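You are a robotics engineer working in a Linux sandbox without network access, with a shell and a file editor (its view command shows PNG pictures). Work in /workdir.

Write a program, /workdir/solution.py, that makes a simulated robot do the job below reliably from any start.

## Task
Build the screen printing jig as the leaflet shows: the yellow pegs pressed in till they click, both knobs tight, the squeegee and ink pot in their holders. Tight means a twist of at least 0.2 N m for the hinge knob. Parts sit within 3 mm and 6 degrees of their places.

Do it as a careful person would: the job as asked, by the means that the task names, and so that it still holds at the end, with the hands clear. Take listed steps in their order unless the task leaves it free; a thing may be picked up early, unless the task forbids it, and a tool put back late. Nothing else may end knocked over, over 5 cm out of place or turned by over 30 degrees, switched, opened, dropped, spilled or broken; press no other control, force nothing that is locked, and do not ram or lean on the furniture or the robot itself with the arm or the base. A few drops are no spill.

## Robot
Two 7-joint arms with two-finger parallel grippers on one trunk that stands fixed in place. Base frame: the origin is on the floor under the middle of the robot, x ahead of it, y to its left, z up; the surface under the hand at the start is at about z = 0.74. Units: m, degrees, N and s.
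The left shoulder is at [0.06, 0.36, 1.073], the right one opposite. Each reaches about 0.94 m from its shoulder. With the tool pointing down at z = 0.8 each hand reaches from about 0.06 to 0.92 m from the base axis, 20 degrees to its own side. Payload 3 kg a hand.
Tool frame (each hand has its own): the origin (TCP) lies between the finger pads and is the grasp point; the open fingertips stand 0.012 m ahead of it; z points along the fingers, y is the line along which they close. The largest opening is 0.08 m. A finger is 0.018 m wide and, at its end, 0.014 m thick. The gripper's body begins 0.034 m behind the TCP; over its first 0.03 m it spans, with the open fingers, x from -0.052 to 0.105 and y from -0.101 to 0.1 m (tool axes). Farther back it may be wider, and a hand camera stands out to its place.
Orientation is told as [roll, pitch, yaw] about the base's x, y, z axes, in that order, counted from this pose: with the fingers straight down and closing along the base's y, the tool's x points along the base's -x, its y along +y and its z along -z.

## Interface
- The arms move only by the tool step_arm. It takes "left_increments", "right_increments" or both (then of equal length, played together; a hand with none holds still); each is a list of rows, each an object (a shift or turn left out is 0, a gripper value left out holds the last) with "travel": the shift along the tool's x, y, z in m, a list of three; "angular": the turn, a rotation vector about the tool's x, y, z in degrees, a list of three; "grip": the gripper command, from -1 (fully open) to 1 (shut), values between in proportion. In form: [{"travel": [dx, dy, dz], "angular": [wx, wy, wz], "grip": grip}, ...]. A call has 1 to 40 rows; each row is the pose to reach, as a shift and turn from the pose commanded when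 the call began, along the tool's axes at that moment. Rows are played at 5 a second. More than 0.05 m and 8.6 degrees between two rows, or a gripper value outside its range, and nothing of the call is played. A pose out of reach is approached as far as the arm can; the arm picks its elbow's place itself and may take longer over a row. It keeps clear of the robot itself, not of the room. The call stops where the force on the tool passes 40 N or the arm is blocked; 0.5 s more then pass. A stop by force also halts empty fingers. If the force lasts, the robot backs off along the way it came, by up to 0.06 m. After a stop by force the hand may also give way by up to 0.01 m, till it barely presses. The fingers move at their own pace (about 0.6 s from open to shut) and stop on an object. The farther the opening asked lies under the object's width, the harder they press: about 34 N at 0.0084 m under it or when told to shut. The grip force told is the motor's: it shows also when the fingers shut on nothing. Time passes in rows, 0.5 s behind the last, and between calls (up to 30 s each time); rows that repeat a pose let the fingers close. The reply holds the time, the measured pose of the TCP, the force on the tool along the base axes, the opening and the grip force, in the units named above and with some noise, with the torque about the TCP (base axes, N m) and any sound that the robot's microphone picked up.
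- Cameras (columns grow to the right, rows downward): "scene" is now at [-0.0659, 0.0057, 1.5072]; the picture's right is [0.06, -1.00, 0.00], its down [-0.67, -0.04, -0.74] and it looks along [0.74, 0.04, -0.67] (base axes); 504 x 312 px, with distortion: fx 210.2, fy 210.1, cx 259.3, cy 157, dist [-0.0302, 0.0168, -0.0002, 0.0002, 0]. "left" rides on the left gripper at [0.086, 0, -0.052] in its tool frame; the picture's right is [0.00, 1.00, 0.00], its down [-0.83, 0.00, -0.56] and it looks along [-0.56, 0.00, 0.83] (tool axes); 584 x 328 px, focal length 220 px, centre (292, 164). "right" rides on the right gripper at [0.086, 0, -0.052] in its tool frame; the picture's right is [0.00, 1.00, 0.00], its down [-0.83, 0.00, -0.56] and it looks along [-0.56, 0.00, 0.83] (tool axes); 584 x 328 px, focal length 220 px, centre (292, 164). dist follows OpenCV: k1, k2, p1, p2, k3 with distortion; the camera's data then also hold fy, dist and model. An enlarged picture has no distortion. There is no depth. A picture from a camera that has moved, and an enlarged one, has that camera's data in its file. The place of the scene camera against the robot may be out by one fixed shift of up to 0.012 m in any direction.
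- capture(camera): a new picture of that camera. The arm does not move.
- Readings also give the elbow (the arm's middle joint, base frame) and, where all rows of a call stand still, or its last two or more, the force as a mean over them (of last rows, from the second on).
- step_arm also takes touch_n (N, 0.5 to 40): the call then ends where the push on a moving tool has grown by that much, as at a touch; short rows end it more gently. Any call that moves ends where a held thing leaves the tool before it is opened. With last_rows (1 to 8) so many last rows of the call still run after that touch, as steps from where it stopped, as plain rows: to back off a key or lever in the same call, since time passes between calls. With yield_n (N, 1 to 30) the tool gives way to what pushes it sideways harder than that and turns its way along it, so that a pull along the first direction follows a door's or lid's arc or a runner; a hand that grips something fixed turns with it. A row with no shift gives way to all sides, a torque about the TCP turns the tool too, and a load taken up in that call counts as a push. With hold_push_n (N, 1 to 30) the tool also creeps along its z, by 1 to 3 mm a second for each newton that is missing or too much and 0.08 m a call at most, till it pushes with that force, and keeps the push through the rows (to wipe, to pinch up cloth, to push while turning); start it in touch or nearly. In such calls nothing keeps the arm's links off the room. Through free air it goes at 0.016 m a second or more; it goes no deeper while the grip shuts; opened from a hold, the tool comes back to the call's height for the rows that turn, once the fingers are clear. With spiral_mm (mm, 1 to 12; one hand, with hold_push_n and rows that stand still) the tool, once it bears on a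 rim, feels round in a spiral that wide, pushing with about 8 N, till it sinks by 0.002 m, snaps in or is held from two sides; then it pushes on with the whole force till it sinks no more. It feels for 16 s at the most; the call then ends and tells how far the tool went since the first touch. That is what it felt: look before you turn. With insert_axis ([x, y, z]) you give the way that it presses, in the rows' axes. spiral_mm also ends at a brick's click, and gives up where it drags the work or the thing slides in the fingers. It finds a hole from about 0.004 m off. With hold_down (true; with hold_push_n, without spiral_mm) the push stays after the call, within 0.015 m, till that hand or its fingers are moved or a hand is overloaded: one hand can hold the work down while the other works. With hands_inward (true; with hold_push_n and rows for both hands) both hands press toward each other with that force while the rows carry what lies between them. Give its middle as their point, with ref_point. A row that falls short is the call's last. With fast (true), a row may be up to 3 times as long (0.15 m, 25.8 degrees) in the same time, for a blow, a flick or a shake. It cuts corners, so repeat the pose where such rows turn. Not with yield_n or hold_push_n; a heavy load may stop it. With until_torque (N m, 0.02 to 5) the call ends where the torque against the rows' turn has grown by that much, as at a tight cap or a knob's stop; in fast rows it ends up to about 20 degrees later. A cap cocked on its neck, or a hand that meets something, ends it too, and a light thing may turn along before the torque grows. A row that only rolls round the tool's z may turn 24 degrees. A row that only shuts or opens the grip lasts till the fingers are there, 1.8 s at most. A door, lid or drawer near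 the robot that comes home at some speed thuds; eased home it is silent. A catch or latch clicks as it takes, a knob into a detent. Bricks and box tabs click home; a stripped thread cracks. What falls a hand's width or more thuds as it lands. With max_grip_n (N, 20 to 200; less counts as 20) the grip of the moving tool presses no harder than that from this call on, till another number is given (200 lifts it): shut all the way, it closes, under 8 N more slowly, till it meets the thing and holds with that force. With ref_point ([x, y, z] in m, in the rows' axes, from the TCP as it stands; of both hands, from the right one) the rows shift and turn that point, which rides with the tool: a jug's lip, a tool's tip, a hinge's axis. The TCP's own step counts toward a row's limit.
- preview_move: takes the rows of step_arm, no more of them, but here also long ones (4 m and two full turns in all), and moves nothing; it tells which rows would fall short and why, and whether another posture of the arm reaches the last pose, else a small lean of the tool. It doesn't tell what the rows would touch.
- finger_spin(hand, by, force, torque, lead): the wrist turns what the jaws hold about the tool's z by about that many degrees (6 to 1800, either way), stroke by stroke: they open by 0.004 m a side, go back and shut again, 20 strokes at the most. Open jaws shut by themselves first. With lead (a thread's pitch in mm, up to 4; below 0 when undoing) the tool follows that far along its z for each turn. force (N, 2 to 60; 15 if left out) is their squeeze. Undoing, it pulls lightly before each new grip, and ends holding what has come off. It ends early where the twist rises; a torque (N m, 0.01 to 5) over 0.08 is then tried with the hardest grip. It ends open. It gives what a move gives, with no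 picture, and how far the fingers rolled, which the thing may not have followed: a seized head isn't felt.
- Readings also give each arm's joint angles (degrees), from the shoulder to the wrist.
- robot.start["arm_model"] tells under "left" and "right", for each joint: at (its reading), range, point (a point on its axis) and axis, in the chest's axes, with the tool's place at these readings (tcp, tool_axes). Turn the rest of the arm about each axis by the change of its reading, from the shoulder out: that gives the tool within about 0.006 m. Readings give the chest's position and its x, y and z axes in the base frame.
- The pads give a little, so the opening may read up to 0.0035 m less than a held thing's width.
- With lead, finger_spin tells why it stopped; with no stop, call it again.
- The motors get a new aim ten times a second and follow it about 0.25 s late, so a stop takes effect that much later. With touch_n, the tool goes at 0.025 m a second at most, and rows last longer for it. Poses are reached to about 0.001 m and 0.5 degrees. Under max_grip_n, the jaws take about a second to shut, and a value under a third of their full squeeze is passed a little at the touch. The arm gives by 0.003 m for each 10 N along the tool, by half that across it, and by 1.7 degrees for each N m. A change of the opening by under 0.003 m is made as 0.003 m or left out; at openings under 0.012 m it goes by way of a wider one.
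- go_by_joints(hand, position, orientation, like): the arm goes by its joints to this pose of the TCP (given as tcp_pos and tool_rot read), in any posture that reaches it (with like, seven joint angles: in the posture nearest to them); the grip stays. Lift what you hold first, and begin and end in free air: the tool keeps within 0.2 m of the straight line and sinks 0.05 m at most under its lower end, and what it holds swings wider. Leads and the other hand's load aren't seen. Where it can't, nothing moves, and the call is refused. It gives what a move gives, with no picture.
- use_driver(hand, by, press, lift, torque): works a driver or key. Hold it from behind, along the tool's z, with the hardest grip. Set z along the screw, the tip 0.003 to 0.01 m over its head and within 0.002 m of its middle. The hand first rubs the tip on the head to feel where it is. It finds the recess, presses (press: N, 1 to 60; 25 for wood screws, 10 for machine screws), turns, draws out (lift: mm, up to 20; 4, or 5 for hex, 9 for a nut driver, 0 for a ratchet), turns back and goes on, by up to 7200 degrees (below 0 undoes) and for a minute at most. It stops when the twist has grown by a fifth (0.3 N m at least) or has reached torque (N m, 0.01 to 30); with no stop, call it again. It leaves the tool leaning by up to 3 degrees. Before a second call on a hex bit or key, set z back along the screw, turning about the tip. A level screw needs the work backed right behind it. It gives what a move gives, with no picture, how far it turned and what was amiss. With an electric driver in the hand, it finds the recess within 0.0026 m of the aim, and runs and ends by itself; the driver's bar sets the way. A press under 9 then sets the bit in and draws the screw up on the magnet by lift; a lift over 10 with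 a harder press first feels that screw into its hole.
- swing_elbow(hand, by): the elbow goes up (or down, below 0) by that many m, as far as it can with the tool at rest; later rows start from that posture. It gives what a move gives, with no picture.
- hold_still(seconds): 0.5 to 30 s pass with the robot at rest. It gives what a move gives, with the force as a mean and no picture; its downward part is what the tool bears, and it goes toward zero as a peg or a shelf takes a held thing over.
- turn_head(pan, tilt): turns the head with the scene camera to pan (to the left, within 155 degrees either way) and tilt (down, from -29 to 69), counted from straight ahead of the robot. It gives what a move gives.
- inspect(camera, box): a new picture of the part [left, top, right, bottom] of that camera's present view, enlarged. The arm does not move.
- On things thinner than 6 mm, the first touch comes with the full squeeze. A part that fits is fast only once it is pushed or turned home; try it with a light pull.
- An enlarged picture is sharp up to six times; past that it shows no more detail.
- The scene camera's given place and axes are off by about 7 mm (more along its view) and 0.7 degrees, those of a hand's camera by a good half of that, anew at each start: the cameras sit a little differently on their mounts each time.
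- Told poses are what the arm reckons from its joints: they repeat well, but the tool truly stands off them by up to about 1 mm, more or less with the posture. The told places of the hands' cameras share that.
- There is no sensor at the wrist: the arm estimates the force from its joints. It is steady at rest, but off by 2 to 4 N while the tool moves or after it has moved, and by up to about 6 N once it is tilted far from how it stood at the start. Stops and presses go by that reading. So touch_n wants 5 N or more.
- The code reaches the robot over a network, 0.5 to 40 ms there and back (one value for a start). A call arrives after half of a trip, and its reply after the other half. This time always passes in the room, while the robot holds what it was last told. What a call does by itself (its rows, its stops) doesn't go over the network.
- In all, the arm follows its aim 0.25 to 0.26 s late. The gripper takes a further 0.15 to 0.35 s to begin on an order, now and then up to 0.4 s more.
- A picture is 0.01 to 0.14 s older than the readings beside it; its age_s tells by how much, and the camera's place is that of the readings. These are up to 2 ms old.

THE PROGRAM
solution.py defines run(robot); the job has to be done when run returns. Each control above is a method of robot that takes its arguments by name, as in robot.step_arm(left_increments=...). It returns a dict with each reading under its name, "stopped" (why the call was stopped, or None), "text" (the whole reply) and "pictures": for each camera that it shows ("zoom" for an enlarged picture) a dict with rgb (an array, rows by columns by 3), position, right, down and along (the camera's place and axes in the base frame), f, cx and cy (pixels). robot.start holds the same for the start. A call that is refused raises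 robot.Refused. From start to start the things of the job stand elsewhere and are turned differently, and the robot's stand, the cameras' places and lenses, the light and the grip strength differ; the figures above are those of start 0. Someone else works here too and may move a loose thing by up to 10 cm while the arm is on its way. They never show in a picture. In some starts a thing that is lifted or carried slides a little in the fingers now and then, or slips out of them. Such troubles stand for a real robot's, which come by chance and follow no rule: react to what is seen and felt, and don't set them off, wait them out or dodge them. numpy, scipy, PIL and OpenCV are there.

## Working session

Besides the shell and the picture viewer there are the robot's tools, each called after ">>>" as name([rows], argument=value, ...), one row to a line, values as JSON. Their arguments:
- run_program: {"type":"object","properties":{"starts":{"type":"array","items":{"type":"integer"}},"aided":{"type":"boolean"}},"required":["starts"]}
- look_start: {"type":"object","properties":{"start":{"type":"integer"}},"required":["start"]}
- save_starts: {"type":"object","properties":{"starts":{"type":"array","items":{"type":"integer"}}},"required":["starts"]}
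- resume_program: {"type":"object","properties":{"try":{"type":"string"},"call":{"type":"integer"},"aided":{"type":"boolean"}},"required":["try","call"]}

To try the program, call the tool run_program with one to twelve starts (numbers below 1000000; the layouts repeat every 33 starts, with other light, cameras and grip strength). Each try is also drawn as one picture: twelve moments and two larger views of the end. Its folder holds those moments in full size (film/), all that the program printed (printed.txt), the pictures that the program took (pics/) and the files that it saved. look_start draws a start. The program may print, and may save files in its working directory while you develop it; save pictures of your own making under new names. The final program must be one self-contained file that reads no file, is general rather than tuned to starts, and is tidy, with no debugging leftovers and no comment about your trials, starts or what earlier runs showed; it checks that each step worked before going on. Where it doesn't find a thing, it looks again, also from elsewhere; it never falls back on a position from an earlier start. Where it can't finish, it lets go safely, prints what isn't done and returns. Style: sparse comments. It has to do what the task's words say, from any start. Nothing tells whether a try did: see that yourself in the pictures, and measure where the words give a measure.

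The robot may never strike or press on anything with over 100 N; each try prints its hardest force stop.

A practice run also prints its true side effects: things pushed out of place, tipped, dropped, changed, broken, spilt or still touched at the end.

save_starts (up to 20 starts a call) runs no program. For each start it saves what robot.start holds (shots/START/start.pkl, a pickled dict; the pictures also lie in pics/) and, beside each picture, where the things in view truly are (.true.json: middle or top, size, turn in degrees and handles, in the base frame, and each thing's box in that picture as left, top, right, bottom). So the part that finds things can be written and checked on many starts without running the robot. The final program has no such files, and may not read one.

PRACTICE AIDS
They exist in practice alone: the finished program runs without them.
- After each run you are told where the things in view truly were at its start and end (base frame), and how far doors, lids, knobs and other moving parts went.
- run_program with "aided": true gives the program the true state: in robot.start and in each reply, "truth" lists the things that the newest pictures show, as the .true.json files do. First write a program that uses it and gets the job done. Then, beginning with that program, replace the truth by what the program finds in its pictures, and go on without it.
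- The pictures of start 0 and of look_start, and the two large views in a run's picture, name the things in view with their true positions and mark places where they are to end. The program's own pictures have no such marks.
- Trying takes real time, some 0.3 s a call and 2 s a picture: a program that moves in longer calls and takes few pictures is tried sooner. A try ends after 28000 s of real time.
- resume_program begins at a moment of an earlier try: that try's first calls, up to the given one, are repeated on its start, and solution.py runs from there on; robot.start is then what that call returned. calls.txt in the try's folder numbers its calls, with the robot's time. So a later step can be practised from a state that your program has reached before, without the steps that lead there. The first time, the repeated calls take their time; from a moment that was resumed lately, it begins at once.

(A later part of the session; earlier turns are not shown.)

```bash
cd /workdir && cat src/20_vision.py
```

```text
# ---------------------------------------------------------------- pictures

def camera_pose(picture):
    axes = np.c_[picture["right"], picture["down"], picture["along"]]
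    return Pose(picture["position"], Rotation.from_matrix(axes).as_matrix())


def stitch(tiles):
    """One picture, with its focal length and centre, from a grid of parts that were each exposed on their own."""
    first = tiles[0][0]
    f, centre = first["f"], np.array([first["cx"], first["cy"]])
    h, w = first["rgb"].shape[:2]
    whole = np.zeros((h * len(tiles), w * len(tiles), 3), np.float32)
    for j, row in enumerate(tiles):
        for i, tile in enumerate(row):
            k = tile["f"] / f
            shift = [tile["cx"], tile["cy"]] + k * ([i * w, j * h] - centre)
            part = cv2.warpAffine(np.float32(tile["rgb"]), np.c_[k * np.eye(2), shift], (w, h),
                                  flags=cv2.WARP_INVERSE_MAP | cv2.INTER_LINEAR, borderMode=cv2.BORDER_REPLICATE)
            rows, columns = slice(j * h, j * h + h), slice(i * w, i * w + w)
            seams = [(whole[rows, i * w - 1], part[:, 0])] * (i > 0) + [(whole[j * h - 1, columns], part[0])] * (j > 0)
            gain = np.median(np.vstack([(a + 1) / (b + 1) for a, b in seams]), axis=0) if seams else 1
            whole[rows, columns] = part * gain
    return whole, f, centre


def sample(image, pixels):
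    """Values of an image at pixels (rows by columns by 2), 0 outside it."""
    pixels = np.clip(pixels, -9, 9999).astype(np.float32)
    return cv2.remap(image, pixels[..., 0], pixels[..., 1], cv2.INTER_LINEAR)


class View:
    """A picture of a hand camera."""

    def __init__(self, tiles, arm):
        rgb, self.f, self.centre = stitch(tiles)
        self.rgb = np.uint8(np.clip(rgb * (125 / np.median(rgb[::4, ::4].mean(2))) ** 0.5, 0, 255))
        self.size = np.array(rgb.shape[1::-1])
        self.arm, self.told = arm, camera_pose(tiles[0][0])
        self.fingers = Thing(fingers(round(arm.width, 4)), arm.pose)
        self.lab = cv2.GaussianBlur(cv2.cvtColor(self.rgb / np.float32(255), cv2.COLOR_RGB2Lab), (0, 0), 0.8)
        self.cache = {}

    @property
    def pose(self):
        return self.told @ self.arm.lens_error

    def project(self, points):
        seen = (points - self.pose.p) @ self.pose.R
        return self.centre + self.f * seen[..., :2] / np.maximum(seen[..., 2:], 0.005)

    def ground(self, pixels, z):
        """The points at height z that the pixels show."""
        rays = np.c_[(pixels - self.centre) / self.f, np.ones(len(pixels))] @ self.pose.R.T
        return self.pose.p + rays * (z - self.pose.p[2]) / np.minimum(rays[:, 2:], -0.01)

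    def scale(self, point):
        """Pixels to the metre at a point."""
        return self.f / max((point - self.pose.p) @ self.pose.R[:, 2], 0.03)

    def shows(self, points, others=()):
        pixels = self.project(points)
        seen = ((pixels > 3) & (pixels < self.size - 4)).all(1)
        for other in (self.fingers, *others):
            back = other.pose.inv()
            seen[seen] = ~other.kind.shape.hides(back @ points[seen], back @ self.pose.p, 0.8 * MM * (other is self.fingers))
        return seen

    def directions(self, blur):
        """Edge direction (as a doubled angle) and strength, spread over about `blur` pixels, and the map's stride."""
        level = int(np.clip(round(np.log2(max(blur, 1))), 0, 5))
        if level not in self.cache:
            stride = 2 ** max(level - 1, 0)
            if level == 0:
                gx, gy = (cv2.Sobel(self.lab, -1, *order, scale=1 / 8) for order in ((1, 0), (0, 1)))
                xx, yy, xy = (gx * gx).sum(2), (gy * gy).sum(2), (gx * gy).sum(2)
                field = np.dstack([xx - yy, 2 * xy]) / (xx + yy + 3)[..., None]
            else:
                field = cv2.GaussianBlur(self.directions(1)[0], (0, 0), 0.8 * 2 ** level)[::stride, ::stride]
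                field = field * np.float32(max(1, 0.45 * 2 ** level))
                field /= np.maximum(norm(field), 1)[..., None]
            self.cache[level] = np.ascontiguousarray(field), stride
        return self.cache[level]

    def colour(self, colour):
        """How well each pixel fits a colour, 0 to 255."""
        if ("colour", colour) not in self.cache:
            if "hsv" not in self.cache:
                rgb = cv2.GaussianBlur(self.rgb, (0, 0), 1) * np.float32(self.arm.balance / 255)
                self.cache["hsv"] = np.float16(cv2.cvtColor(rgb, cv2.COLOR_RGB2HSV))
            hue, saturation, value = np.float32(self.cache["hsv"]).transpose(2, 0, 1)
            middle, spread, saturations, values = COLOURS[colour]
            fit = ramp(np.abs(wrap(hue - middle)), 1.5 * spread, spread)
            for level, (low, high) in ((saturation, saturations), (value, values)):
                fit *= ramp(level, low - 0.08, low) * ramp(level, high + 0.08, high)
            self.cache["colour", colour] = np.uint8(255 * fit)
        return self.cache["colour", colour]


COLOURS = {  # hue, its spread, range of saturation, range of value
    YELLOW: (50, 6, (0.6, 1), (0.35, 2)),
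    RED: (0, 8, (0.6, 1), (0.25, 2)),
    ORANGE: (23, 6, (0.58, 1), (0.4, 2)),
    BRASS: (40, 4, (0.62, 1), (0.18, 2)),
    STEEL: (0, 180, (0, 0.14), (0.3, 2)),
    BLACK: (0, 180, (0, 0.3), (0, 0.3)),
    DARK: (0, 180, (0, 1), (0, 0.33)),
    WHITE: (0, 180, (0, 0.14), (0.72, 2)),
    BLUE: (222, 16, (0.45, 1), (0.15, 2)),
    GREEN: (130, 22, (0.4, 1), (0.12, 2)),
    PURPLE: (268, 16, (0.35, 1), (0.2, 2)),
    TEAL: (184, 12, (0.5, 1), (0.2, 2)),
    WOOD: (33, 6, (0.28, 0.58), (0.3, 2)),
}


class Sighting:
    """The edge points and coloured spots of a thing that one view shows."""

    def __init__(self, view, kind, pose, others=(), most=None, whole=False):
        self.view = view
        eye = pose.inv() @ view.pose.p
        points, tangents, weights = kind.shape.outline(eye, most)
        spots, colours = kind.shape.patches(eye, pose.R[2])
        seen = np.ones(len(points) + len(spots), bool) if whole else view.shows(pose @ np.vstack([points, spots]), others)
        edge, spot = seen[:len(points)], seen[len(points):]
        self.points, self.tangents, self.weights = points[edge], tangents[edge], weights[edge]
        self.spots, self.colours = spots[spot], colours[spot]
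        self.share = self.weights.sum() / max(weights.sum(), 1e-9)

    def trace(self, pose):
        """The edge points' pixels and their unit normals."""
        pixels = self.view.project(pose @ self.points)
        along = unit(self.view.project(pose @ (self.points + 1e-4 * self.tangents)) - pixels)
        return pixels, along[..., ::-1] * (-1, 1)

    def edge_score(self, pixels, normals, blur):
        field, stride = self.view.directions(blur)
        found = sample(field, pixels / stride)
        x, y = normals[..., 0], normals[..., 1]
        return (found[..., 0] * (x * x - y * y) + found[..., 1] * 2 * x * y) @ self.weights / self.weights.sum()

    def colour_score(self, pixels):
        shares = [sample(self.view.colour(colour), pixels[:, self.colours == colour]).mean(1) / 255
                  for colour in set(self.colours)]
        return np.mean(shares, axis=0) if shares else np.full(len(pixels), 0.5)

    def match(self, pose, reach):
        """The picture's edges within reach (pixels) of the outline: pixels, normals and weights."""
        pixels, normals = self.trace(pose)
        steps = np.arange(-np.ceil(reach) - 2, np.ceil(reach) + 3)
        line = pixels[:, None] + steps[:, None] * normals[:, None]
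        along = normals[:, None, ::-1] * (-1.5, 1.5)
        profile = sum(sample(self.view.lab, np.clip(line + k * along, 0, self.view.size - 1)) for k in (-1, 0, 1)) / 3
        slope = norm(profile[:, 2:] - profile[:, :-2])
        before, here, after, steps = slope[:, :-2], slope[:, 1:-1], slope[:, 2:], steps[2:-2]
        merit = np.sqrt(here) * (here >= np.maximum(before, after)) * np.exp(-(steps / reach) ** 2)
        best = np.arange(len(merit)), merit.argmax(1)
        bend = np.minimum(before[best] - 2 * here[best] + after[best], -1e-6)
        offset = steps[best[1]] + np.clip((before[best] - after[best]) / (2 * bend), -0.5, 0.5)
        return pixels + offset[:, None] * normals, normals, self.weights * ramp(here[best], 1.5, 6) * (merit[best] > 0)


def sightings(views, kind, pose, others, most=None):
    middle = pose @ kind.middle
    near = [other for other in others if norm(other.middle - middle) < other.kind.radius + kind.radius + 0.03]
    seen = [Sighting(view, kind, pose, near, most) for view in views]
    return [s for s in seen if len(s.points) >= 8 and s.share > 0.15]


def jiggle(views, kind, pose, spread, tolerance, others=(), rounds=5):
    """Random search for the pose that suits the views best. The spread is a 6 by 6 matrix (m, degrees)."""
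    random = np.random.default_rng(0)
    seen = sightings(views, kind, pose, others, 150)
    if not seen:
        return pose
    middle, mean, root = pose @ kind.middle, np.zeros(6), spread
    inverse = np.linalg.pinv(spread)
    for _ in range(rounds):
        steps = np.vstack([mean, mean + random.standard_normal((200, 6)) @ root])
        poses = pose.turned(from_rotvec(steps[:, 3:]), middle).moved(steps[:, :3])
        score = -0.002 * ((steps @ inverse) ** 2).sum(1)
        for s in seen:
            edges = s.edge_score(*s.trace(poses), tolerance * s.view.scale(middle))
            score += (edges + 0.5 * s.colour_score(s.view.project(poses @ s.spots))) * s.share / len(seen)
        order = np.argsort(-score)
        elite = steps[order[:16]]
        root = np.linalg.cholesky(np.cov(elite.T) + 0.15 * root.T @ root + 1e-14 * np.eye(6)).T
        mean = elite[:8].mean(0)
    return poses[order[0]]


def spread_of(shift, tilt, spin, axes=np.eye(3)):
    """A spread of shifts (mm) and turns (degrees) along the given axes."""
    spread = np.zeros((6, 6))
    spread[:3, :3] = (axes * np.multiply(shift, MM)).T
    spread[3:, 3:] = (axes * [*np.broadcast_to(tilt, 2), spin]).T
    return spread


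def adjust(kind, pose, matches, expected, spread, softness, arms=()):
    """Least squares fit of the pose, and of the given arms' camera errors, to matched edges."""
    middle = pose @ kind.middle
    count = 6 + 6 * len(arms) + 3 * len(matches)
    prior, offset = np.zeros((count, count)), np.zeros(count)
    prior[:6, :6] = np.linalg.inv(spread.T @ spread)
    offset[:6] = np.r_[middle - expected @ kind.middle, rotvec(pose.R @ expected.R.T)]
    for i, arm in enumerate(arms):
        own = slice(6 + 6 * i, 12 + 6 * i)
        prior[own, own] = np.diag(np.repeat([4 * MM, 0.5], 3) ** -2.0)
        offset[own] = np.r_[arm.lens_error.p, rotvec(arm.lens_error.R)]
    blocks = []
    for i, (sighting, (pixels, normals, weights)) in enumerate(matches):
        view, points = sighting.view, pose @ sighting.points
        seen = view.pose.inv() @ points
        slope = np.c_[normals, -(normals * seen[:, :2]).sum(1) / seen[:, 2]] * view.f / seen[:, 2:]
        world = slope @ view.pose.R.T
        J = np.zeros((len(points), count))
        J[:, :6] = np.c_[world, np.radians(np.cross(points - middle, world))]
        if view.arm in arms:
            J[:, 6 + 6 * arms.index(view.arm):][:, :6] = -np.c_[slope, np.radians(np.cross(seen, slope))]
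        # Each view may be out a little, most of all in its distance.
        own = slice(count - 3 * i - 3, count - 3 * i)
        ray = middle - view.pose.p
        J[:, own] = world
        prior[own, own] = np.linalg.inv((0.5 * MM) ** 2 * np.eye(3) + np.outer(ray, ray) * (0.2 * MM / kind.radius) ** 2)
        soft = max(softness * view.scale(middle), 0.6)
        blocks.append((J, ((view.project(points) - pixels) * normals).sum(1), weights / soft ** 2, np.full(len(J), soft)))
    J, error, weights, soft = (np.concatenate(column) for column in zip(*blocks))
    step = np.zeros(count)
    for k in range(8):
        w = weights / (1 + ((error + J @ step) / soft / (1 + 3 * (k == 0))) ** 2)
        step = -np.linalg.solve(J.T @ (J * w[:, None]) + prior, J.T @ (w * error) + prior @ offset)
    for i, arm in enumerate(arms):
        arm.lens_error = arm.lens_error @ Pose(step[6 + 6 * i:9 + 6 * i], from_rotvec(step[9 + 6 * i:12 + 6 * i]))
    return pose.turned(from_rotvec(step[3:6]), middle).moved(step[:3])


def refine(views, kind, pose, spread, others=(), expected=None, reaches=(2.5, 1.5, 1.0)):
    """The thing whose outline lies on the views' edges, starting from a pose."""
    expected = pose if expected is None else expected
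    for reach in np.multiply(reaches, MM):
        matches = [(s, s.match(pose, max(reach * s.view.scale(pose @ kind.middle), 1.5)))
                   for s in sightings(views, kind, pose, others)]
        if matches:
            pose = adjust(kind, pose, matches, expected, spread, 0.3 * reach)
    return rate(views, kind, pose, others)


def spill(view, kind, pose):
    """How much of a vivid kind's colour shows right around its outline."""
    vivid = kind.colours & {YELLOW, RED, ORANGE, GREEN}
    if not vivid:
        return 0.0
    scale = view.scale(pose @ kind.middle) * MM
    corner = view.project(pose @ kind.corners).min(0) - 6 * scale
    cells = np.ones((int(2 * kind.radius / MM + 14) * 2,) * 2, np.uint8)
    for hull in kind.shape.hulls():
        cv2.fillConvexPoly(cells, cv2.convexHull(np.int32(2 * (view.project(pose @ hull) - corner) / scale)), 0)
    away = cv2.distanceTransform(cells, cv2.DIST_L2, 3) / 2
    ring = np.argwhere((away > 2) & (away < 4))[:, ::-1] * scale / 2 + corner
    return sample(view.colour(min(vivid)), ring[None]).mean() / 255 if len(ring) else 0.0


def rate(views, kind, pose, others=()):
    """A thing at the pose, with how well (score, 0 to 1) and by how many edges (evidence) the views bear it out."""
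    scores, shares, evidence = [], [], 0.0
    for s in sightings(views, kind, pose, others):
        slack = max(0.6 * MM * s.view.scale(pose @ kind.middle), 1.0)
        pixels, normals, weights = s.match(pose, 2.5 * slack)
        error = ((pixels - s.trace(pose)[0]) * normals).sum(1) / slack
        shifts = grid(*[np.linspace(-1.2, 1.2, 5)] * 2, 0)[:, :2]
        near = (weights / (1 + (error - shifts @ normals.T) ** 4)).sum(1).max() / s.weights.sum()
        colours = s.colour_score(s.view.project(pose @ s.spots)[None])[0]
        scores.append(near * (0.4 + 0.6 * colours) * (1 - min(3 * spill(s.view, kind, pose), 0.5)))
        shares.append(s.share)
        evidence += (scores[-1] - 0.35) * s.weights.sum()
    return Thing(kind, pose, np.dot(scores, shares) / max(sum(shares), 0.3), evidence)


def guesses(view, kind, level, allowed):
    """Likely poses of a kind that lies at about the given height, the best first."""
    stride = max(int(kind.tolerance * view.scale(view.ground(view.size[None] / 2, level)[0])), 1)
    gate = np.max([view.colour(colour)[::stride, ::stride] for colour in kind.colours], axis=0)
    pixels = np.argwhere(cv2.blur(gate, (5, 5)) > 90)[:, ::-1] * stride
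    if kind.radius < 0.05:
        field, coarse = view.directions(1)
        busy = cv2.blur(norm(field[::2, ::2]), (6 * stride, 6 * stride))
        pixels = pixels[busy[pixels[:, 1] // 2, pixels[:, 0] // 2] > 0.05]
    spots = view.ground(pixels, level)
    pixels, spots = pixels[allowed(spots)], spots[allowed(spots)]
    cells = np.floor(spots[:, :2] / max(0.08, 2 * kind.radius)) @ (1000, 1)
    found = []
    for cell in np.unique(cells):
        here = pixels[cells == cell][:8000]
        for lie in kind.lies if len(here) > 5 else ():
            period = kind.period if abs(lie[2, 2]) > 0.5 else 360 if kind.period == 0 or kind is SQUEEGEE else 180
            yaws = np.arange(0, max(period, 1), 15 if kind.radius < 0.03 else 7.5 if kind.radius < 0.1 else 5)
            height = level - ((kind.corners - kind.middle) @ lie[2]).min()
            centre = view.ground(here.mean(0)[None], height)[0]
            shifts = (here - here.mean(0))[:, None]
            scores, turns = np.zeros((len(yaws), len(here))), turn(Z, yaws) @ lie
            for score, R in zip(scores, turns):
                pose = Pose(centre - R @ kind.middle, R)
                s = Sighting(view, kind, pose, most=120, whole=True)
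                if len(s.points):
                    outline, normals = s.trace(pose)
                    colours = s.colour_score(view.project(pose @ s.spots) + shifts)
                    score[:] = s.edge_score(outline + shifts, normals, stride) * (0.3 + 0.7 * colours)
            for _ in range(5):
                j, i = np.unravel_index(scores.argmax(), scores.shape)
                if scores[j, i] > 0.1:
                    middle = view.ground(here[i:i + 1], height)[0]
                    found.append((scores[j, i], Pose(middle - turns[j] @ kind.middle, turns[j])))
                scores[np.ix_(np.abs(wrap(yaws - yaws[j], max(period, 1))) < 50, norm(here - here[i]) < 8 * stride)] = 0
    return [pose for _, pose in sorted(found, key=lambda f: -f[0])]


def settle(views, first, kind, pose, others):
    """Turns a guess from the first view into a fitted thing."""
    tolerance = kind.tolerance
    ray = unit(pose @ kind.middle - first.pose.p)
    spread = spread_of(tolerance / MM, 8 if kind.radius < 0.08 else 2, 5)
    spread[2, :3] = 7 * MM * ray
    pose = jiggle(views, kind, pose, spread, 1.5 * tolerance, others)
    pose = jiggle(views, kind, pose, spread * 0.4, 0.6 * tolerance, others)
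    return refine(views, kind, pose, spread_of(5, 10, 10), others)


def locate(views, kind, pose, spread, others=()):
    """The thing that the views show within a spread of a pose."""
    tolerance = max(np.abs(spread[:3]).max() / 2, 1.5 * MM)
    rough = jiggle(views, kind, pose, spread, tolerance, others)
    rough = jiggle(views, kind, rough, spread * 0.3, tolerance * 0.3, others)
    return refine(views, kind, rough, spread, others)


def find(views, kind, count, level, allowed, others, hints=()):
    """Up to count things of a kind that the views show, apart from the others."""
    def apart(pose, things):
        return all(thing.kind.shape.holds(thing.pose.inv() @ (pose @ kind.core), -MM).mean() < 0.25 for thing in things)

    def best():
        chosen = []
        for thing in sorted(tried, key=lambda t: -t.evidence):
            low = thing.corners[:, 2].min() - level
            if len(chosen) < count and thing.score > 0.48 and -0.02 < low < 0.03 and apart(thing.pose, others + chosen):
                chosen.append(thing)
        return chosen

    def sure():
        return [thing for thing in best() if thing.score > 0.7]

    tried = [refine(views, kind, hint, spread_of(5, 10, 10), others) for hint in hints]
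    parts = [thing for thing in others if thing.kind in PARTS]
    for view in views:
        budget = 5 + 2 * count
        for guess in guesses(view, kind, level, allowed) if len(sure()) < count else ():
            if budget and (len(sure()) < count or budget > 3) and apart(guess, parts + sure()):
                budget -= 1
                tried.append(settle(views, view, kind, guess, others))
    for thing in best():
        for roll in kind.twins:
            twin = thing.pose.turned(turn(thing.pose.R[:, 0], roll), thing.middle)
            tried.append(refine(views, kind, twin, spread_of(5, 10, 10), others))
    DEBUG[:] = tried
    return best()


def balance(views):
    """Gains that make the views' greys grey."""
    pixels = np.float32(np.vstack([view.rgb[::4, ::4].reshape(-1, 3) for view in views]))
    top = pixels.max(1)
    greys = pixels[(pixels.min(1) > 0.7 * top) & (top > 60) & (top < 220)]
    return 1 / np.median(greys / greys.mean(1, keepdims=True), axis=0)


def calibrate(views, pose, doubt):
    """Finds the base, whose height is known within the doubt (mm), and how each hand camera sits on its mount."""
    arms = list({view.arm.side: view.arm for view in views}.values())
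    matches = []
    for view in views:
        own = jiggle([view], BASE, pose, spread_of(5, 0.5, 1.5), 4 * MM)
        own = jiggle([view], BASE, own, spread_of(2, 0.5, 0.5), 1.5 * MM)
        own = refine([view], BASE, own, spread_of(5, 1, 2))
        if own.score > 0.4:
            matches += [(s, s.match(own.pose, 2)) for s in sightings([view], BASE, own.pose, ())]
    if any(sum(s.view.arm is arm for s, _ in matches) < 3 for arm in arms):
        raise Setback("the base is not seen well enough")
    level = flat(*pose.p, heading(pose.R[:, 0]))
    for softness in (5, 2, 0.5, 0.3):
        pose = adjust(BASE, pose, matches, level, spread_of((20, 20, doubt), 0.05, 5), softness * MM, arms)
    return pose

DEBUG=[]
```

```bash
cd /workdir && cat src/15_parts.py src/30_arm.py
```

```text
# ---------------------------------------------------------------- the things of the job (mm)

YELLOW, RED, ORANGE, BRASS, STEEL, BLACK, DARK, WHITE, BLUE, GREEN, PURPLE, TEAL, WOOD = range(13)
MIRRORING = (BRASS, STEEL)
UPRIGHT, ON_SIDE, OVERTURNED = turn(X, np.array([0, 90, 180]))
BASE_HEIGHT = 15 * MM
TRAY_HEIGHT = 8.3 * MM


class Kind:
    """A shape with its symmetry about z (0: round), the ways it can lie, the rolls about x that look alike,
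    and its pinches: closing axis, middle along that axis, width and cost."""

    def __init__(self, name, shape, period=360, lies=(UPRIGHT,), twins=(), pinches=()):
        self.name, self.shape, self.period, self.lies, self.twins, self.pinches = name, shape, period, lies, twins, pinches
        self.corners = np.vstack(list(shape.hulls()))
        self.middle = (self.corners.min(0) + self.corners.max(0)) / 2
        self.radius = norm(self.corners - self.middle).max()
        self.tolerance = max(self.radius / 14, MM)
        self.colours = set(shape.colours[:1]) | set(shape.colours) - {BLACK, DARK, STEEL}
        self.likenesses = spins(np.arange(0, 360, period or 22.5))

    @cached_property
    def core(self):
        inside = grid(*np.linspace(self.corners.min(0), self.corners.max(0), 15)[1:-1].T)
        return inside[self.shape.holds(inside, 0)]

    @cached_property
    def skin(self):
        return self.shape.skin(max(self.radius / 14, 3 * MM))


class Thing:
    def __init__(self, kind, pose, score=1.0, evidence=0.0):
        self.kind, self.pose, self.score, self.evidence = kind, pose, score, evidence

    @property
    def middle(self):
        return self.pose @ self.kind.middle

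    @property
    def corners(self):
        return self.pose @ self.kind.corners


class Seat:
    """Where a part belongs on the base, and from how far above that it has to come straight down."""

    def __init__(self, x, y, z, entry, yaw=0):
        self.pose, self.entry = flat(x * MM, y * MM, z * MM, yaw), entry * MM
        self.drop = min(0.4 * self.entry, 6 * MM)  # from this high it may be let go


def add_slot(shape, x, y, colour):
    for side in (-1, 1):
        shape.box(x + side * np.array([3.75, 10.75]), (y - 41.7, y + 41.7), (0, 22), colour, weight=0.7)
        shape.box((x - 3.75, x + 3.75), y + side * np.array([36, 41.7]), (0, 22), weight=0.3)
    return shape


def base_shape():
    shape = Shape(5).box((-120, 120), (-115, 115), (-12, 0), weight=0.8).paint(TEAL, grid((-110, -35, 40, 110), (-60, 60, 105), 0))
    add_slot(shape, 105, 0, BLACK).paint(BLACK, circle(18.4, 8) + (-80, -91, 8))
    shape.rod((-80, -91, 0), (-80, -91, 8), 19.8, bevel=1, weight=0.6)
    for x, y in ((17, 36.5), (-63, 36.5), (-88.5, 0), (-108, 0)):
        shape.rim((x, y, 0), 3.45)
    for x in (15, -60):
        shape.rod((x, 0, 0), (x, 0, 7.5), 3.9, weight=0)
    for y in (-85, 85):
        shape.rod((53, y, 0), (53, y, 35), 3, weight=0.3, ends=()).rod((97, y, 0), (97, y, 48), 3, weight=0.3, ends=())
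    return shape


def stud_shape(radius, length, colour):
    return Shape(2).rod((0, 0, 0), (0, 0, 9), 3.5, colour, 1, ends=(-1,)).rod((0, 0, 9), (0, 0, 9 + length), radius, colour, 0.7)


def bar_shape(height, colour):
    shape = Shape()
    if colour == STEEL:
        shape.box((-33, 33), (-11, 11), (0, 11), weight=0.5).paint(STEEL, grid((-28, -12, 12, 28), (-6, 6), 0), -Z)
        shape.box((-33, -6.5), (-11, 11), (11, height), STEEL).box((6.5, 33), (-11, 11), (11, height), STEEL)
        for z, normal in ((0, -Z), (height, Z)):
            shape.paint(DARK, grid((-23, -21, 21, 23), (-1, 1), z), normal)
    else:
        shape.box((-33, 33), (-11, 11), (0, height), colour)
    for centre in grid((-22, 22), 0, (0, height)):
        shape.rim(centre, 3.5)
    return shape


def knob_shape():
    shape = Shape(2.5).rod((0, 0, 0), (0, 0, 7), 8, BLACK, ends=(-1,), weight=0.6).rod((0, 0, 7), (0, 0, 19), 14.2, BLACK, 1)
    return shape.rim((0, 0, 19), 3.3).rim((0, 0, 0), 3.3)


def platen_shape():
    return Shape(4).box((-57, 57), (-28, 28), (0, 10), weight=0.5).box((-57, 57), (-28, 28), (10, 14), WHITE)


def screen_shape():
    shape = Shape(6).box((-176, -29), (-51, 51), (1, 2), weight=0).paint(PURPLE, grid((-160, -130, -75, -45), (-34, 34), 2))
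    for xs in ((-190, -176), (-29, -15)):
        shape.box(xs, (-65, 65), (0, 16))
    for side in (-1, 1):
        shape.box((-176, -29), (51 * side, 65 * side), (0, 16)).box((-15, 7), (60 * side, 72 * side), (2, 13), weight=0.6)
    return shape.rod((0, -95, 7), (0, 95, 7), 4).paint(STEEL, grid(0, (-40, -20, 20, 40), 11))


def squeegee_shape():
    return Shape(3.5).box((-35, 35), (-3, 3), (0, 20), GREEN).box((-36, 36), (-9, 9), (20, 55), WOOD, 3)


def pot_shape():
    shape = Shape().rod((0, 0, 0), (0, 0, 32), 16, bevel=1, ends=(-1,)).rod((0, 0, 32), (0, 0, 44), 16.5, WHITE, 1)
    return shape.paint(BLUE, circle(16) + 4 * Z, circle(1)).paint(BLUE, circle(9, 8), -Z)


def tray_shape(rests, rack):
    shape = Shape(5).box((-164.7, 164.7), (-144.7, 144.7), (-8.3, 0)).paint(WOOD, grid((-150, -60, 60, 150), (-130, 0, 130), 0))
    for x, y, _ in grid((-140, -91), rests, 0):
        shape.box((x - 2.5, x + 2.5), (y - 13.3, y + 13.3), (0, 8))
    if rack:
        add_slot(shape.box((-33, -7), (-58, 128), (0, 12)), 70, 60, None)
        for y in (-40, 10, 60, 110):
            shape.rim((-20, y, 12), 4)
    return shape


def leaflet_room():
    shape = Shape(99)
    for k in range(9):
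        shape.box((17 * k, 200), (-340, 340), (0, 30 * k + 30))
    return shape


def bar_pinches(height):
    return (Y, 0, 22, 0), (X, 0, 66, 0.7), (Z, height / 2, height, 0.5)


def stud_pinches(radius, length):
    return (Y, 0, 2 * radius, 0), (Y, 0, 7, 0.2), (Z, (9 + length) / 2, 9 + length, 0.5)


ANY_WAY = UPRIGHT, ON_SIDE, OVERTURNED
BASE = Kind("base", base_shape())
PEG = Kind("peg", stud_shape(7, 15, YELLOW), 0, ANY_WAY, (180,), stud_pinches(7, 15))
BUMPER = Kind("bumper", stud_shape(8, 17, RED), 0, ANY_WAY, (180,), stud_pinches(8, 17))
PLATEN = Kind("platen", platen_shape(), 180, pinches=[(Y, 0, 56, 0)])
SHIM = Kind("shim", bar_shape(8, ORANGE), 180, ANY_WAY[:2], pinches=bar_pinches(8))
BLOCK = Kind("block", bar_shape(22, STEEL), 180, ANY_WAY, (90, 180, 270), bar_pinches(22))
SCREEN = Kind("screen", screen_shape(), pinches=[(Y, 58, 14, 0), (Y, -58, 14, 0), (X, -22, 14, 0.3), (X, -183, 14, 0.5)])
KEEPER = Kind("keeper", bar_shape(6, BRASS), 180, ANY_WAY[:2], pinches=bar_pinches(6))
KNOB = Kind("knob", knob_shape(), 0, ANY_WAY, (180,), [(Y, 0, 28, 0), (Y, 0, 16, 0.5), (Z, 9.5, 19, 0.5)])
POT = Kind("ink pot", pot_shape(), 0, ANY_WAY, (180,), [(Y, 0, 32.4, 0), (Z, 22, 44, 0.5)])
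SQUEEGEE = Kind("squeegee", squeegee_shape(), 180, ANY_WAY, pinches=[(Y, 0, 18, 0), (X, 0, 72, 0.7)])
PARTS = SCREEN, PLATEN, POT, SHIM, KEEPER, PEG, BUMPER, KNOB, SQUEEGEE, BLOCK

TRAYS = {"left": Kind("tray", tray_shape((8, 114), False)), "right": Kind("tray", tray_shape((-56, 50), True))}
STOCK = {"left": [SCREEN, POT, SHIM, KEEPER, KNOB, BLOCK],
         "right": [PLATEN, SHIM, KEEPER, PEG, PEG, PEG, BUMPER, KNOB, SQUEEGEE, BLOCK]}
BIN_RIM = Kind("rim", Shape(8).box((-150, 150), (0, 4), (-1, 0)))
BIN = Kind("bin", Shape(99).box((-200, 320), (-2, 70), (-60, 1)).box((-200, 320), (70, 330), (-60, 60)))
BEHIND_TRAYS = Kind("leaflet", leaflet_room())

STEPS = {
    PEG: [Seat(17, 36.5, -9, 9), Seat(-63, 36.5, -9, 9), Seat(-88.5, 0, -9, 9)],
    BUMPER: [Seat(-108, 0, -9, 9)],
    PLATEN: [Seat(-22.5, 0, 0, 8)],
    SHIM: [Seat(75, y, 0, 48) for y in (-85, 85)],
    BLOCK: [Seat(75, y, 8, 40) for y in (-85, 85)],
    SCREEN: [Seat(75, 0, 16, 11)],
    KEEPER: [Seat(75, y, 30, 18) for y in (-85, 85)],
    KNOB: [Seat(97, y, 42, 6) for y in (-85, 85)],
    POT: [Seat(-80, -91, 0, 8)],
    SQUEEGEE: [Seat(105, 0, 2, 20, 90)],
}
KNOB_TRAVEL, KNOB_TORQUE = 6 * MM, 0.35
PUSH_FITS, FIRM_PUSH, LIGHT_PUSH = (PEG, BUMPER), 31, 14
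PINS = np.array([(15, 0, 0), (-60, 0, 0)]) * MM


# ---------------------------------------------------------------- arms

DOWN = np.diag([-1.0, 1.0, -1.0])
LENS = np.array([0.086, 0, -0.052])
GAZE = unit([-0.43, 0, 0.9])  # middle of the part of a hand camera's view that the fingers leave free
ARM_LENGTH = 0.712
SAG, DRIFT = 0.3 * MM, 0.11 * MM  # how far a newton from below takes the tool up, and away from the shoulder


def tool_axes(yaw, lean=(0, 0)):
    """Fingers down, leant by a level rotation vector, then turned by yaw (degrees)."""
    return turn(Z, yaw) @ from_rotvec([*lean, 0]) @ DOWN


def tool_yaw(R):
    return np.degrees(np.arctan2(-R[..., 1, 0] - R[..., 0, 1], R[..., 1, 1] - R[..., 0, 0]))


class Link:
    """The robot and its latest readings."""

    def __init__(self, robot):
        self.robot, self.state = robot, dict(robot.start)

    def call(self, name, **arguments):
        try:
            reply = getattr(self.robot, name)(**arguments)
        except self.robot.Refused as refusal:
            raise Setback(f"{name} was refused: {refusal}")
        self.state.update(reply)
        return reply


class Load:
    """A part in the fingers: its kind, its pose in the tool's frame and the opening that it reads."""

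    def __init__(self, kind, pose, width):
        self.kind, self.pose, self.width = kind, pose, width
        self.origin = None  # where the tool picked it up


class Arm:
    def __init__(self, link, side):
        self.link, self.side = link, side
        self.sign = 1 if side == "left" else -1
        self.shoulder = np.array(link.state["chest position"]) + [0.06, 0.36 * self.sign, 0]
        self.rest = np.array([0.46, 0.52 * self.sign, 1.02])
        self.aim, self.load = self.pose, None
        self.hindered = self.fell_short = False
        picture = link.robot.start["pictures"][side]
        self.mount = self.pose.inv() @ camera_pose(picture)
        self.focal, self.centre = picture["f"], np.array([picture["cx"], picture["cy"]])
        self.frame = np.array(picture["rgb"].shape[1::-1])
        self.lens_error, self.balance = Pose(), np.ones(3)

    def read(self, name):
        return np.array(self.link.state[f"{self.side}_{name}"], float)

    @property
    def pose(self):
        R = Rotation.from_euler("xyz", self.read("tool_rot"), degrees=True).as_matrix()
        return Pose(self.read("tcp_pos"), R @ DOWN)

    @property
    def width(self):
        return float(self.read("grip_width"))

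    @property
    def held(self):
        return Thing(self.load.kind, self.pose @ self.load.pose)

    @property
    def holding(self):
        return bool(self.load) and self.width > self.load.width - 4 * MM

    @property
    def winding(self):
        """How far the elbow has wandered from straight up."""
        joints = self.read("joint angles")
        return max(abs(joints[2]), abs(wrap(joints[0] + self.bearing(self.aim.p))))

    def stretch(self, pose):
        """Distance from the shoulder to the wrist."""
        z = pose.R[..., 2]
        d = pose.p - 0.207 * z - self.shoulder
        along = (d * z).sum(-1)
        across = np.sqrt(np.maximum((d * d).sum(-1) - along ** 2, 0))
        return np.hypot(along, across - 0.088)

    def bearing(self, p):
        return heading(p - self.shoulder)

    def twist(self, pose):
        """How far the last joint is from the middle of its range."""
        return wrap(tool_yaw(pose.R) - self.bearing(pose.p) + 45 * self.sign)

    def effort(self, poses, steepest=47):
        """How awkward tool poses are: 0 for an easy one, infinite for one that can't be had."""
        tilt, stretch, twist = angle(poses.R[..., 2], -Z), self.stretch(poses), np.abs(self.twist(poses))
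        cost = (tilt / 32) ** 2 + 1.5 * ramp(stretch, 0.68, ARM_LENGTH) ** 2 + 0.7 * ramp(twist, 110, 155) + twist / 2000
        return np.where((tilt < steepest) & (stretch < ARM_LENGTH - 0.003) & (twist < 155), cost, np.inf)

    def within_reach(self, pose, length=ARM_LENGTH):
        inward = unit((self.shoulder - pose.p) * [1, 1, 0])
        for _ in range(4):
            pose = pose.moved(inward * max(self.stretch(pose) - length, 0))
        return pose

    def path(self, poses, step, swing=7.5):
        """Poses in small steps through the given ones, turning the way the wrist allows."""
        def coordinates(pose):
            yaw = tool_yaw(pose.R)
            lean = rotvec(turn(Z, -yaw) @ pose.R @ DOWN)[:2]
            return np.r_[pose.p, self.twist(pose) + self.bearing(pose.p) - 45 * self.sign, lean]

        out = []
        for a, b in zip(poses, poses[1:]):
            length = max(self.stretch(a), self.stretch(b), ARM_LENGTH)
            start = coordinates(a)
            d = coordinates(b) - start
            n = int(np.ceil(max(norm(d[:3]) / step, norm(d[3:]) / swing, 1e-3)))
            for c in start + np.outer(np.arange(1, n + 1) / n, d):
                out.append(self.within_reach(Pose(c[:3], tool_axes(c[3], c[4:])), length))
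        return out

    def rows(self, poses):
        rows, last = [], np.zeros(3)
        for pose in poses:
            change = self.aim.inv() @ pose
            v = rotvec(change.R)
            last = min((v, v - 360 * unit(v)), key=lambda w: norm(w - last))
            rows.append({"travel": change.p.tolist(), "angular": last.tolist()})
        return rows

    def step(self, rows, **options):
        """Plays rows, and keeps the reckoned aim near what the arm reads."""
        start = self.pose.p
        reply = self.link.call("step_arm", **{self.side + "_increments": rows}, **options)
        self.fell_short = "out of reach" in reply["text"]
        self.hindered = bool(reply["stopped"]) or self.fell_short
        pose = self.pose
        if self.hindered or "hold_push_n" in options:
            self.aim = pose
        else:
            trust = ramp(norm(pose.p - start), 0, 0.04)
            self.aim = Pose(self.aim.p + trust * (pose.p - self.aim.p),
                            from_rotvec(0.6 * trust * rotvec(pose.R @ self.aim.R.T)) @ self.aim.R)
        return reply

    def check_load(self):
        if self.load and not self.holding:
            raise Setback(f"the {self.load.kind.name} slipped out")

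    def follow(self, poses, opening=None, **options):
        """Plays the poses as rows. Returns whether the tool got through unhindered."""
        while poses:
            turns = [norm(rotvec(self.aim.R.T @ pose.R)) for pose in poses[:40]]
            count = next((i for i, t in enumerate(turns) if t > 165), len(turns))
            part, poses = poses[:count], poses[count:]
            rows = self.rows(part)
            if opening is not None:
                rows[0]["grip"] = 1 - 2 * opening / WIDE_OPEN
            self.aim = part[-1]
            reply = self.step(rows, **options)
            if self.load and "left the tool" in reply["text"]:
                self.set_jaws(0)
            self.check_load()
            if self.hindered:
                return False
        return True

    def move(self, *targets, step=0.04, **options):
        poses = self.path([self.aim, *targets], step)
        return self.follow(poses + poses[-1:], **options)

    def feel(self, target, step=2 * MM, touch=7):
        """Goes slowly towards a pose till something is in the way. Returns whether nothing was."""
        return self.move(target, step=step, touch_n=touch)

    def rise(self, height, step=0.012):
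        return self.move(self.within_reach(self.aim.raised(height)), step=step)

    def press(self, force, floor=0.0, pace=2 * MM):
        """Pushes straight down till a snap, a force or a height. Returns whether something snapped in."""
        start, inward = self.pose, unit((self.shoulder - self.aim.p) * (1, 1, 0))
        told, aside, snapped = start.p, np.zeros(3), False
        for _ in range(30):
            load, at = self.read("ft_force"), self.pose.p
            if snapped or load[2] > force or at[2] < floor:
                break
            aside += 0.5 * SAG * beyond(load * (1, 1, 0), 3) - 0.4 * beyond((at - start.p) * (1, 1, 0), 0.7 * MM)
            down = min(np.clip(SAG * (force + 2 - load[2]), MM, pace), at[2] - floor + MM)
            goal = np.r_[start.p[:2], told[2] - down] + aside + inward * DRIFT * (max(load[2], 0) + 2)
            snapped = "snap" in self.step([{"travel": ((goal - told) @ start.R).tolist()}])["text"]
            told = self.pose.p if self.hindered else goal
        self.step([{"travel": ((self.pose.p - told) @ start.R).tolist()}])
        self.aim = self.pose
        self.check_load()
        return snapped

    def grope(self):
        """Feels round for a hole that the load has just missed. Returns whether it snapped in."""
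        reply = self.step([{}] * 12, hold_push_n=8, spiral_mm=3.5, insert_axis=(-self.aim.R[2]).tolist())
        self.check_load()
        return "snap" in reply["text"]

    def unwind(self):
        """Goes by the joints to an easy posture at its place of rest."""
        self.link.call("go_by_joints", hand=self.side, position=self.rest.tolist(), orientation=[0, 0, 0],
                       like=[-self.bearing(self.rest), -15, 0, 143, 0, 52, -self.bearing(self.rest)])
        self.aim = self.pose
        self.check_load()

    def set_jaws(self, opening):
        self.step([{"grip": 1 - 2 * min(opening, WIDE_OPEN) / WIDE_OPEN}])

    def can_reach(self, *targets):
        poses = self.path([self.aim, *targets], 0.2, 25)
        rows = self.rows(poses)
        return "fall short" not in self.link.call("preview_move", **{self.side + "_increments": rows})["text"]

    def vantage(self, point, distance, side_on, slant):
        """A tool pose that shows the point from a side, at a slant from the vertical (degrees)."""
        R = tool_axes(self.bearing(point) - self.sign * side_on, (0, angle(GAZE, Z) - slant))
        return self.within_reach(Pose(point - R @ (LENS + distance * GAZE), R), ARM_LENGTH - 0.01)

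    def look(self, points, tiles=1, margin=0.0):
        """An enlarged view that frames the points, pieced together from tiles by tiles pictures."""
        seen = (self.pose @ self.mount @ self.lens_error).inv() @ points
        pixels = self.centre + self.focal * seen[:, :2] / np.maximum(seen[:, 2:], 0.01)
        border = self.focal * margin / np.maximum(seen[:, 2:], 0.03)
        low, high = np.clip([(pixels - border).min(0), (pixels + border).max(0)], 0, self.frame)
        size = self.frame * np.clip(((high - low) / self.frame).max(), tiles / 5, 1)
        corner = np.clip((low + high - size) / 2, 0, self.frame - size)
        corners = [[corner + size * (i, j) / tiles for i in range(tiles)] for j in range(tiles)]
        return View([[self.link.call("inspect", camera=self.side, box=[*c, *(c + size / tiles)])["pictures"]["zoom"]
                      for c in row] for row in corners], self)
```

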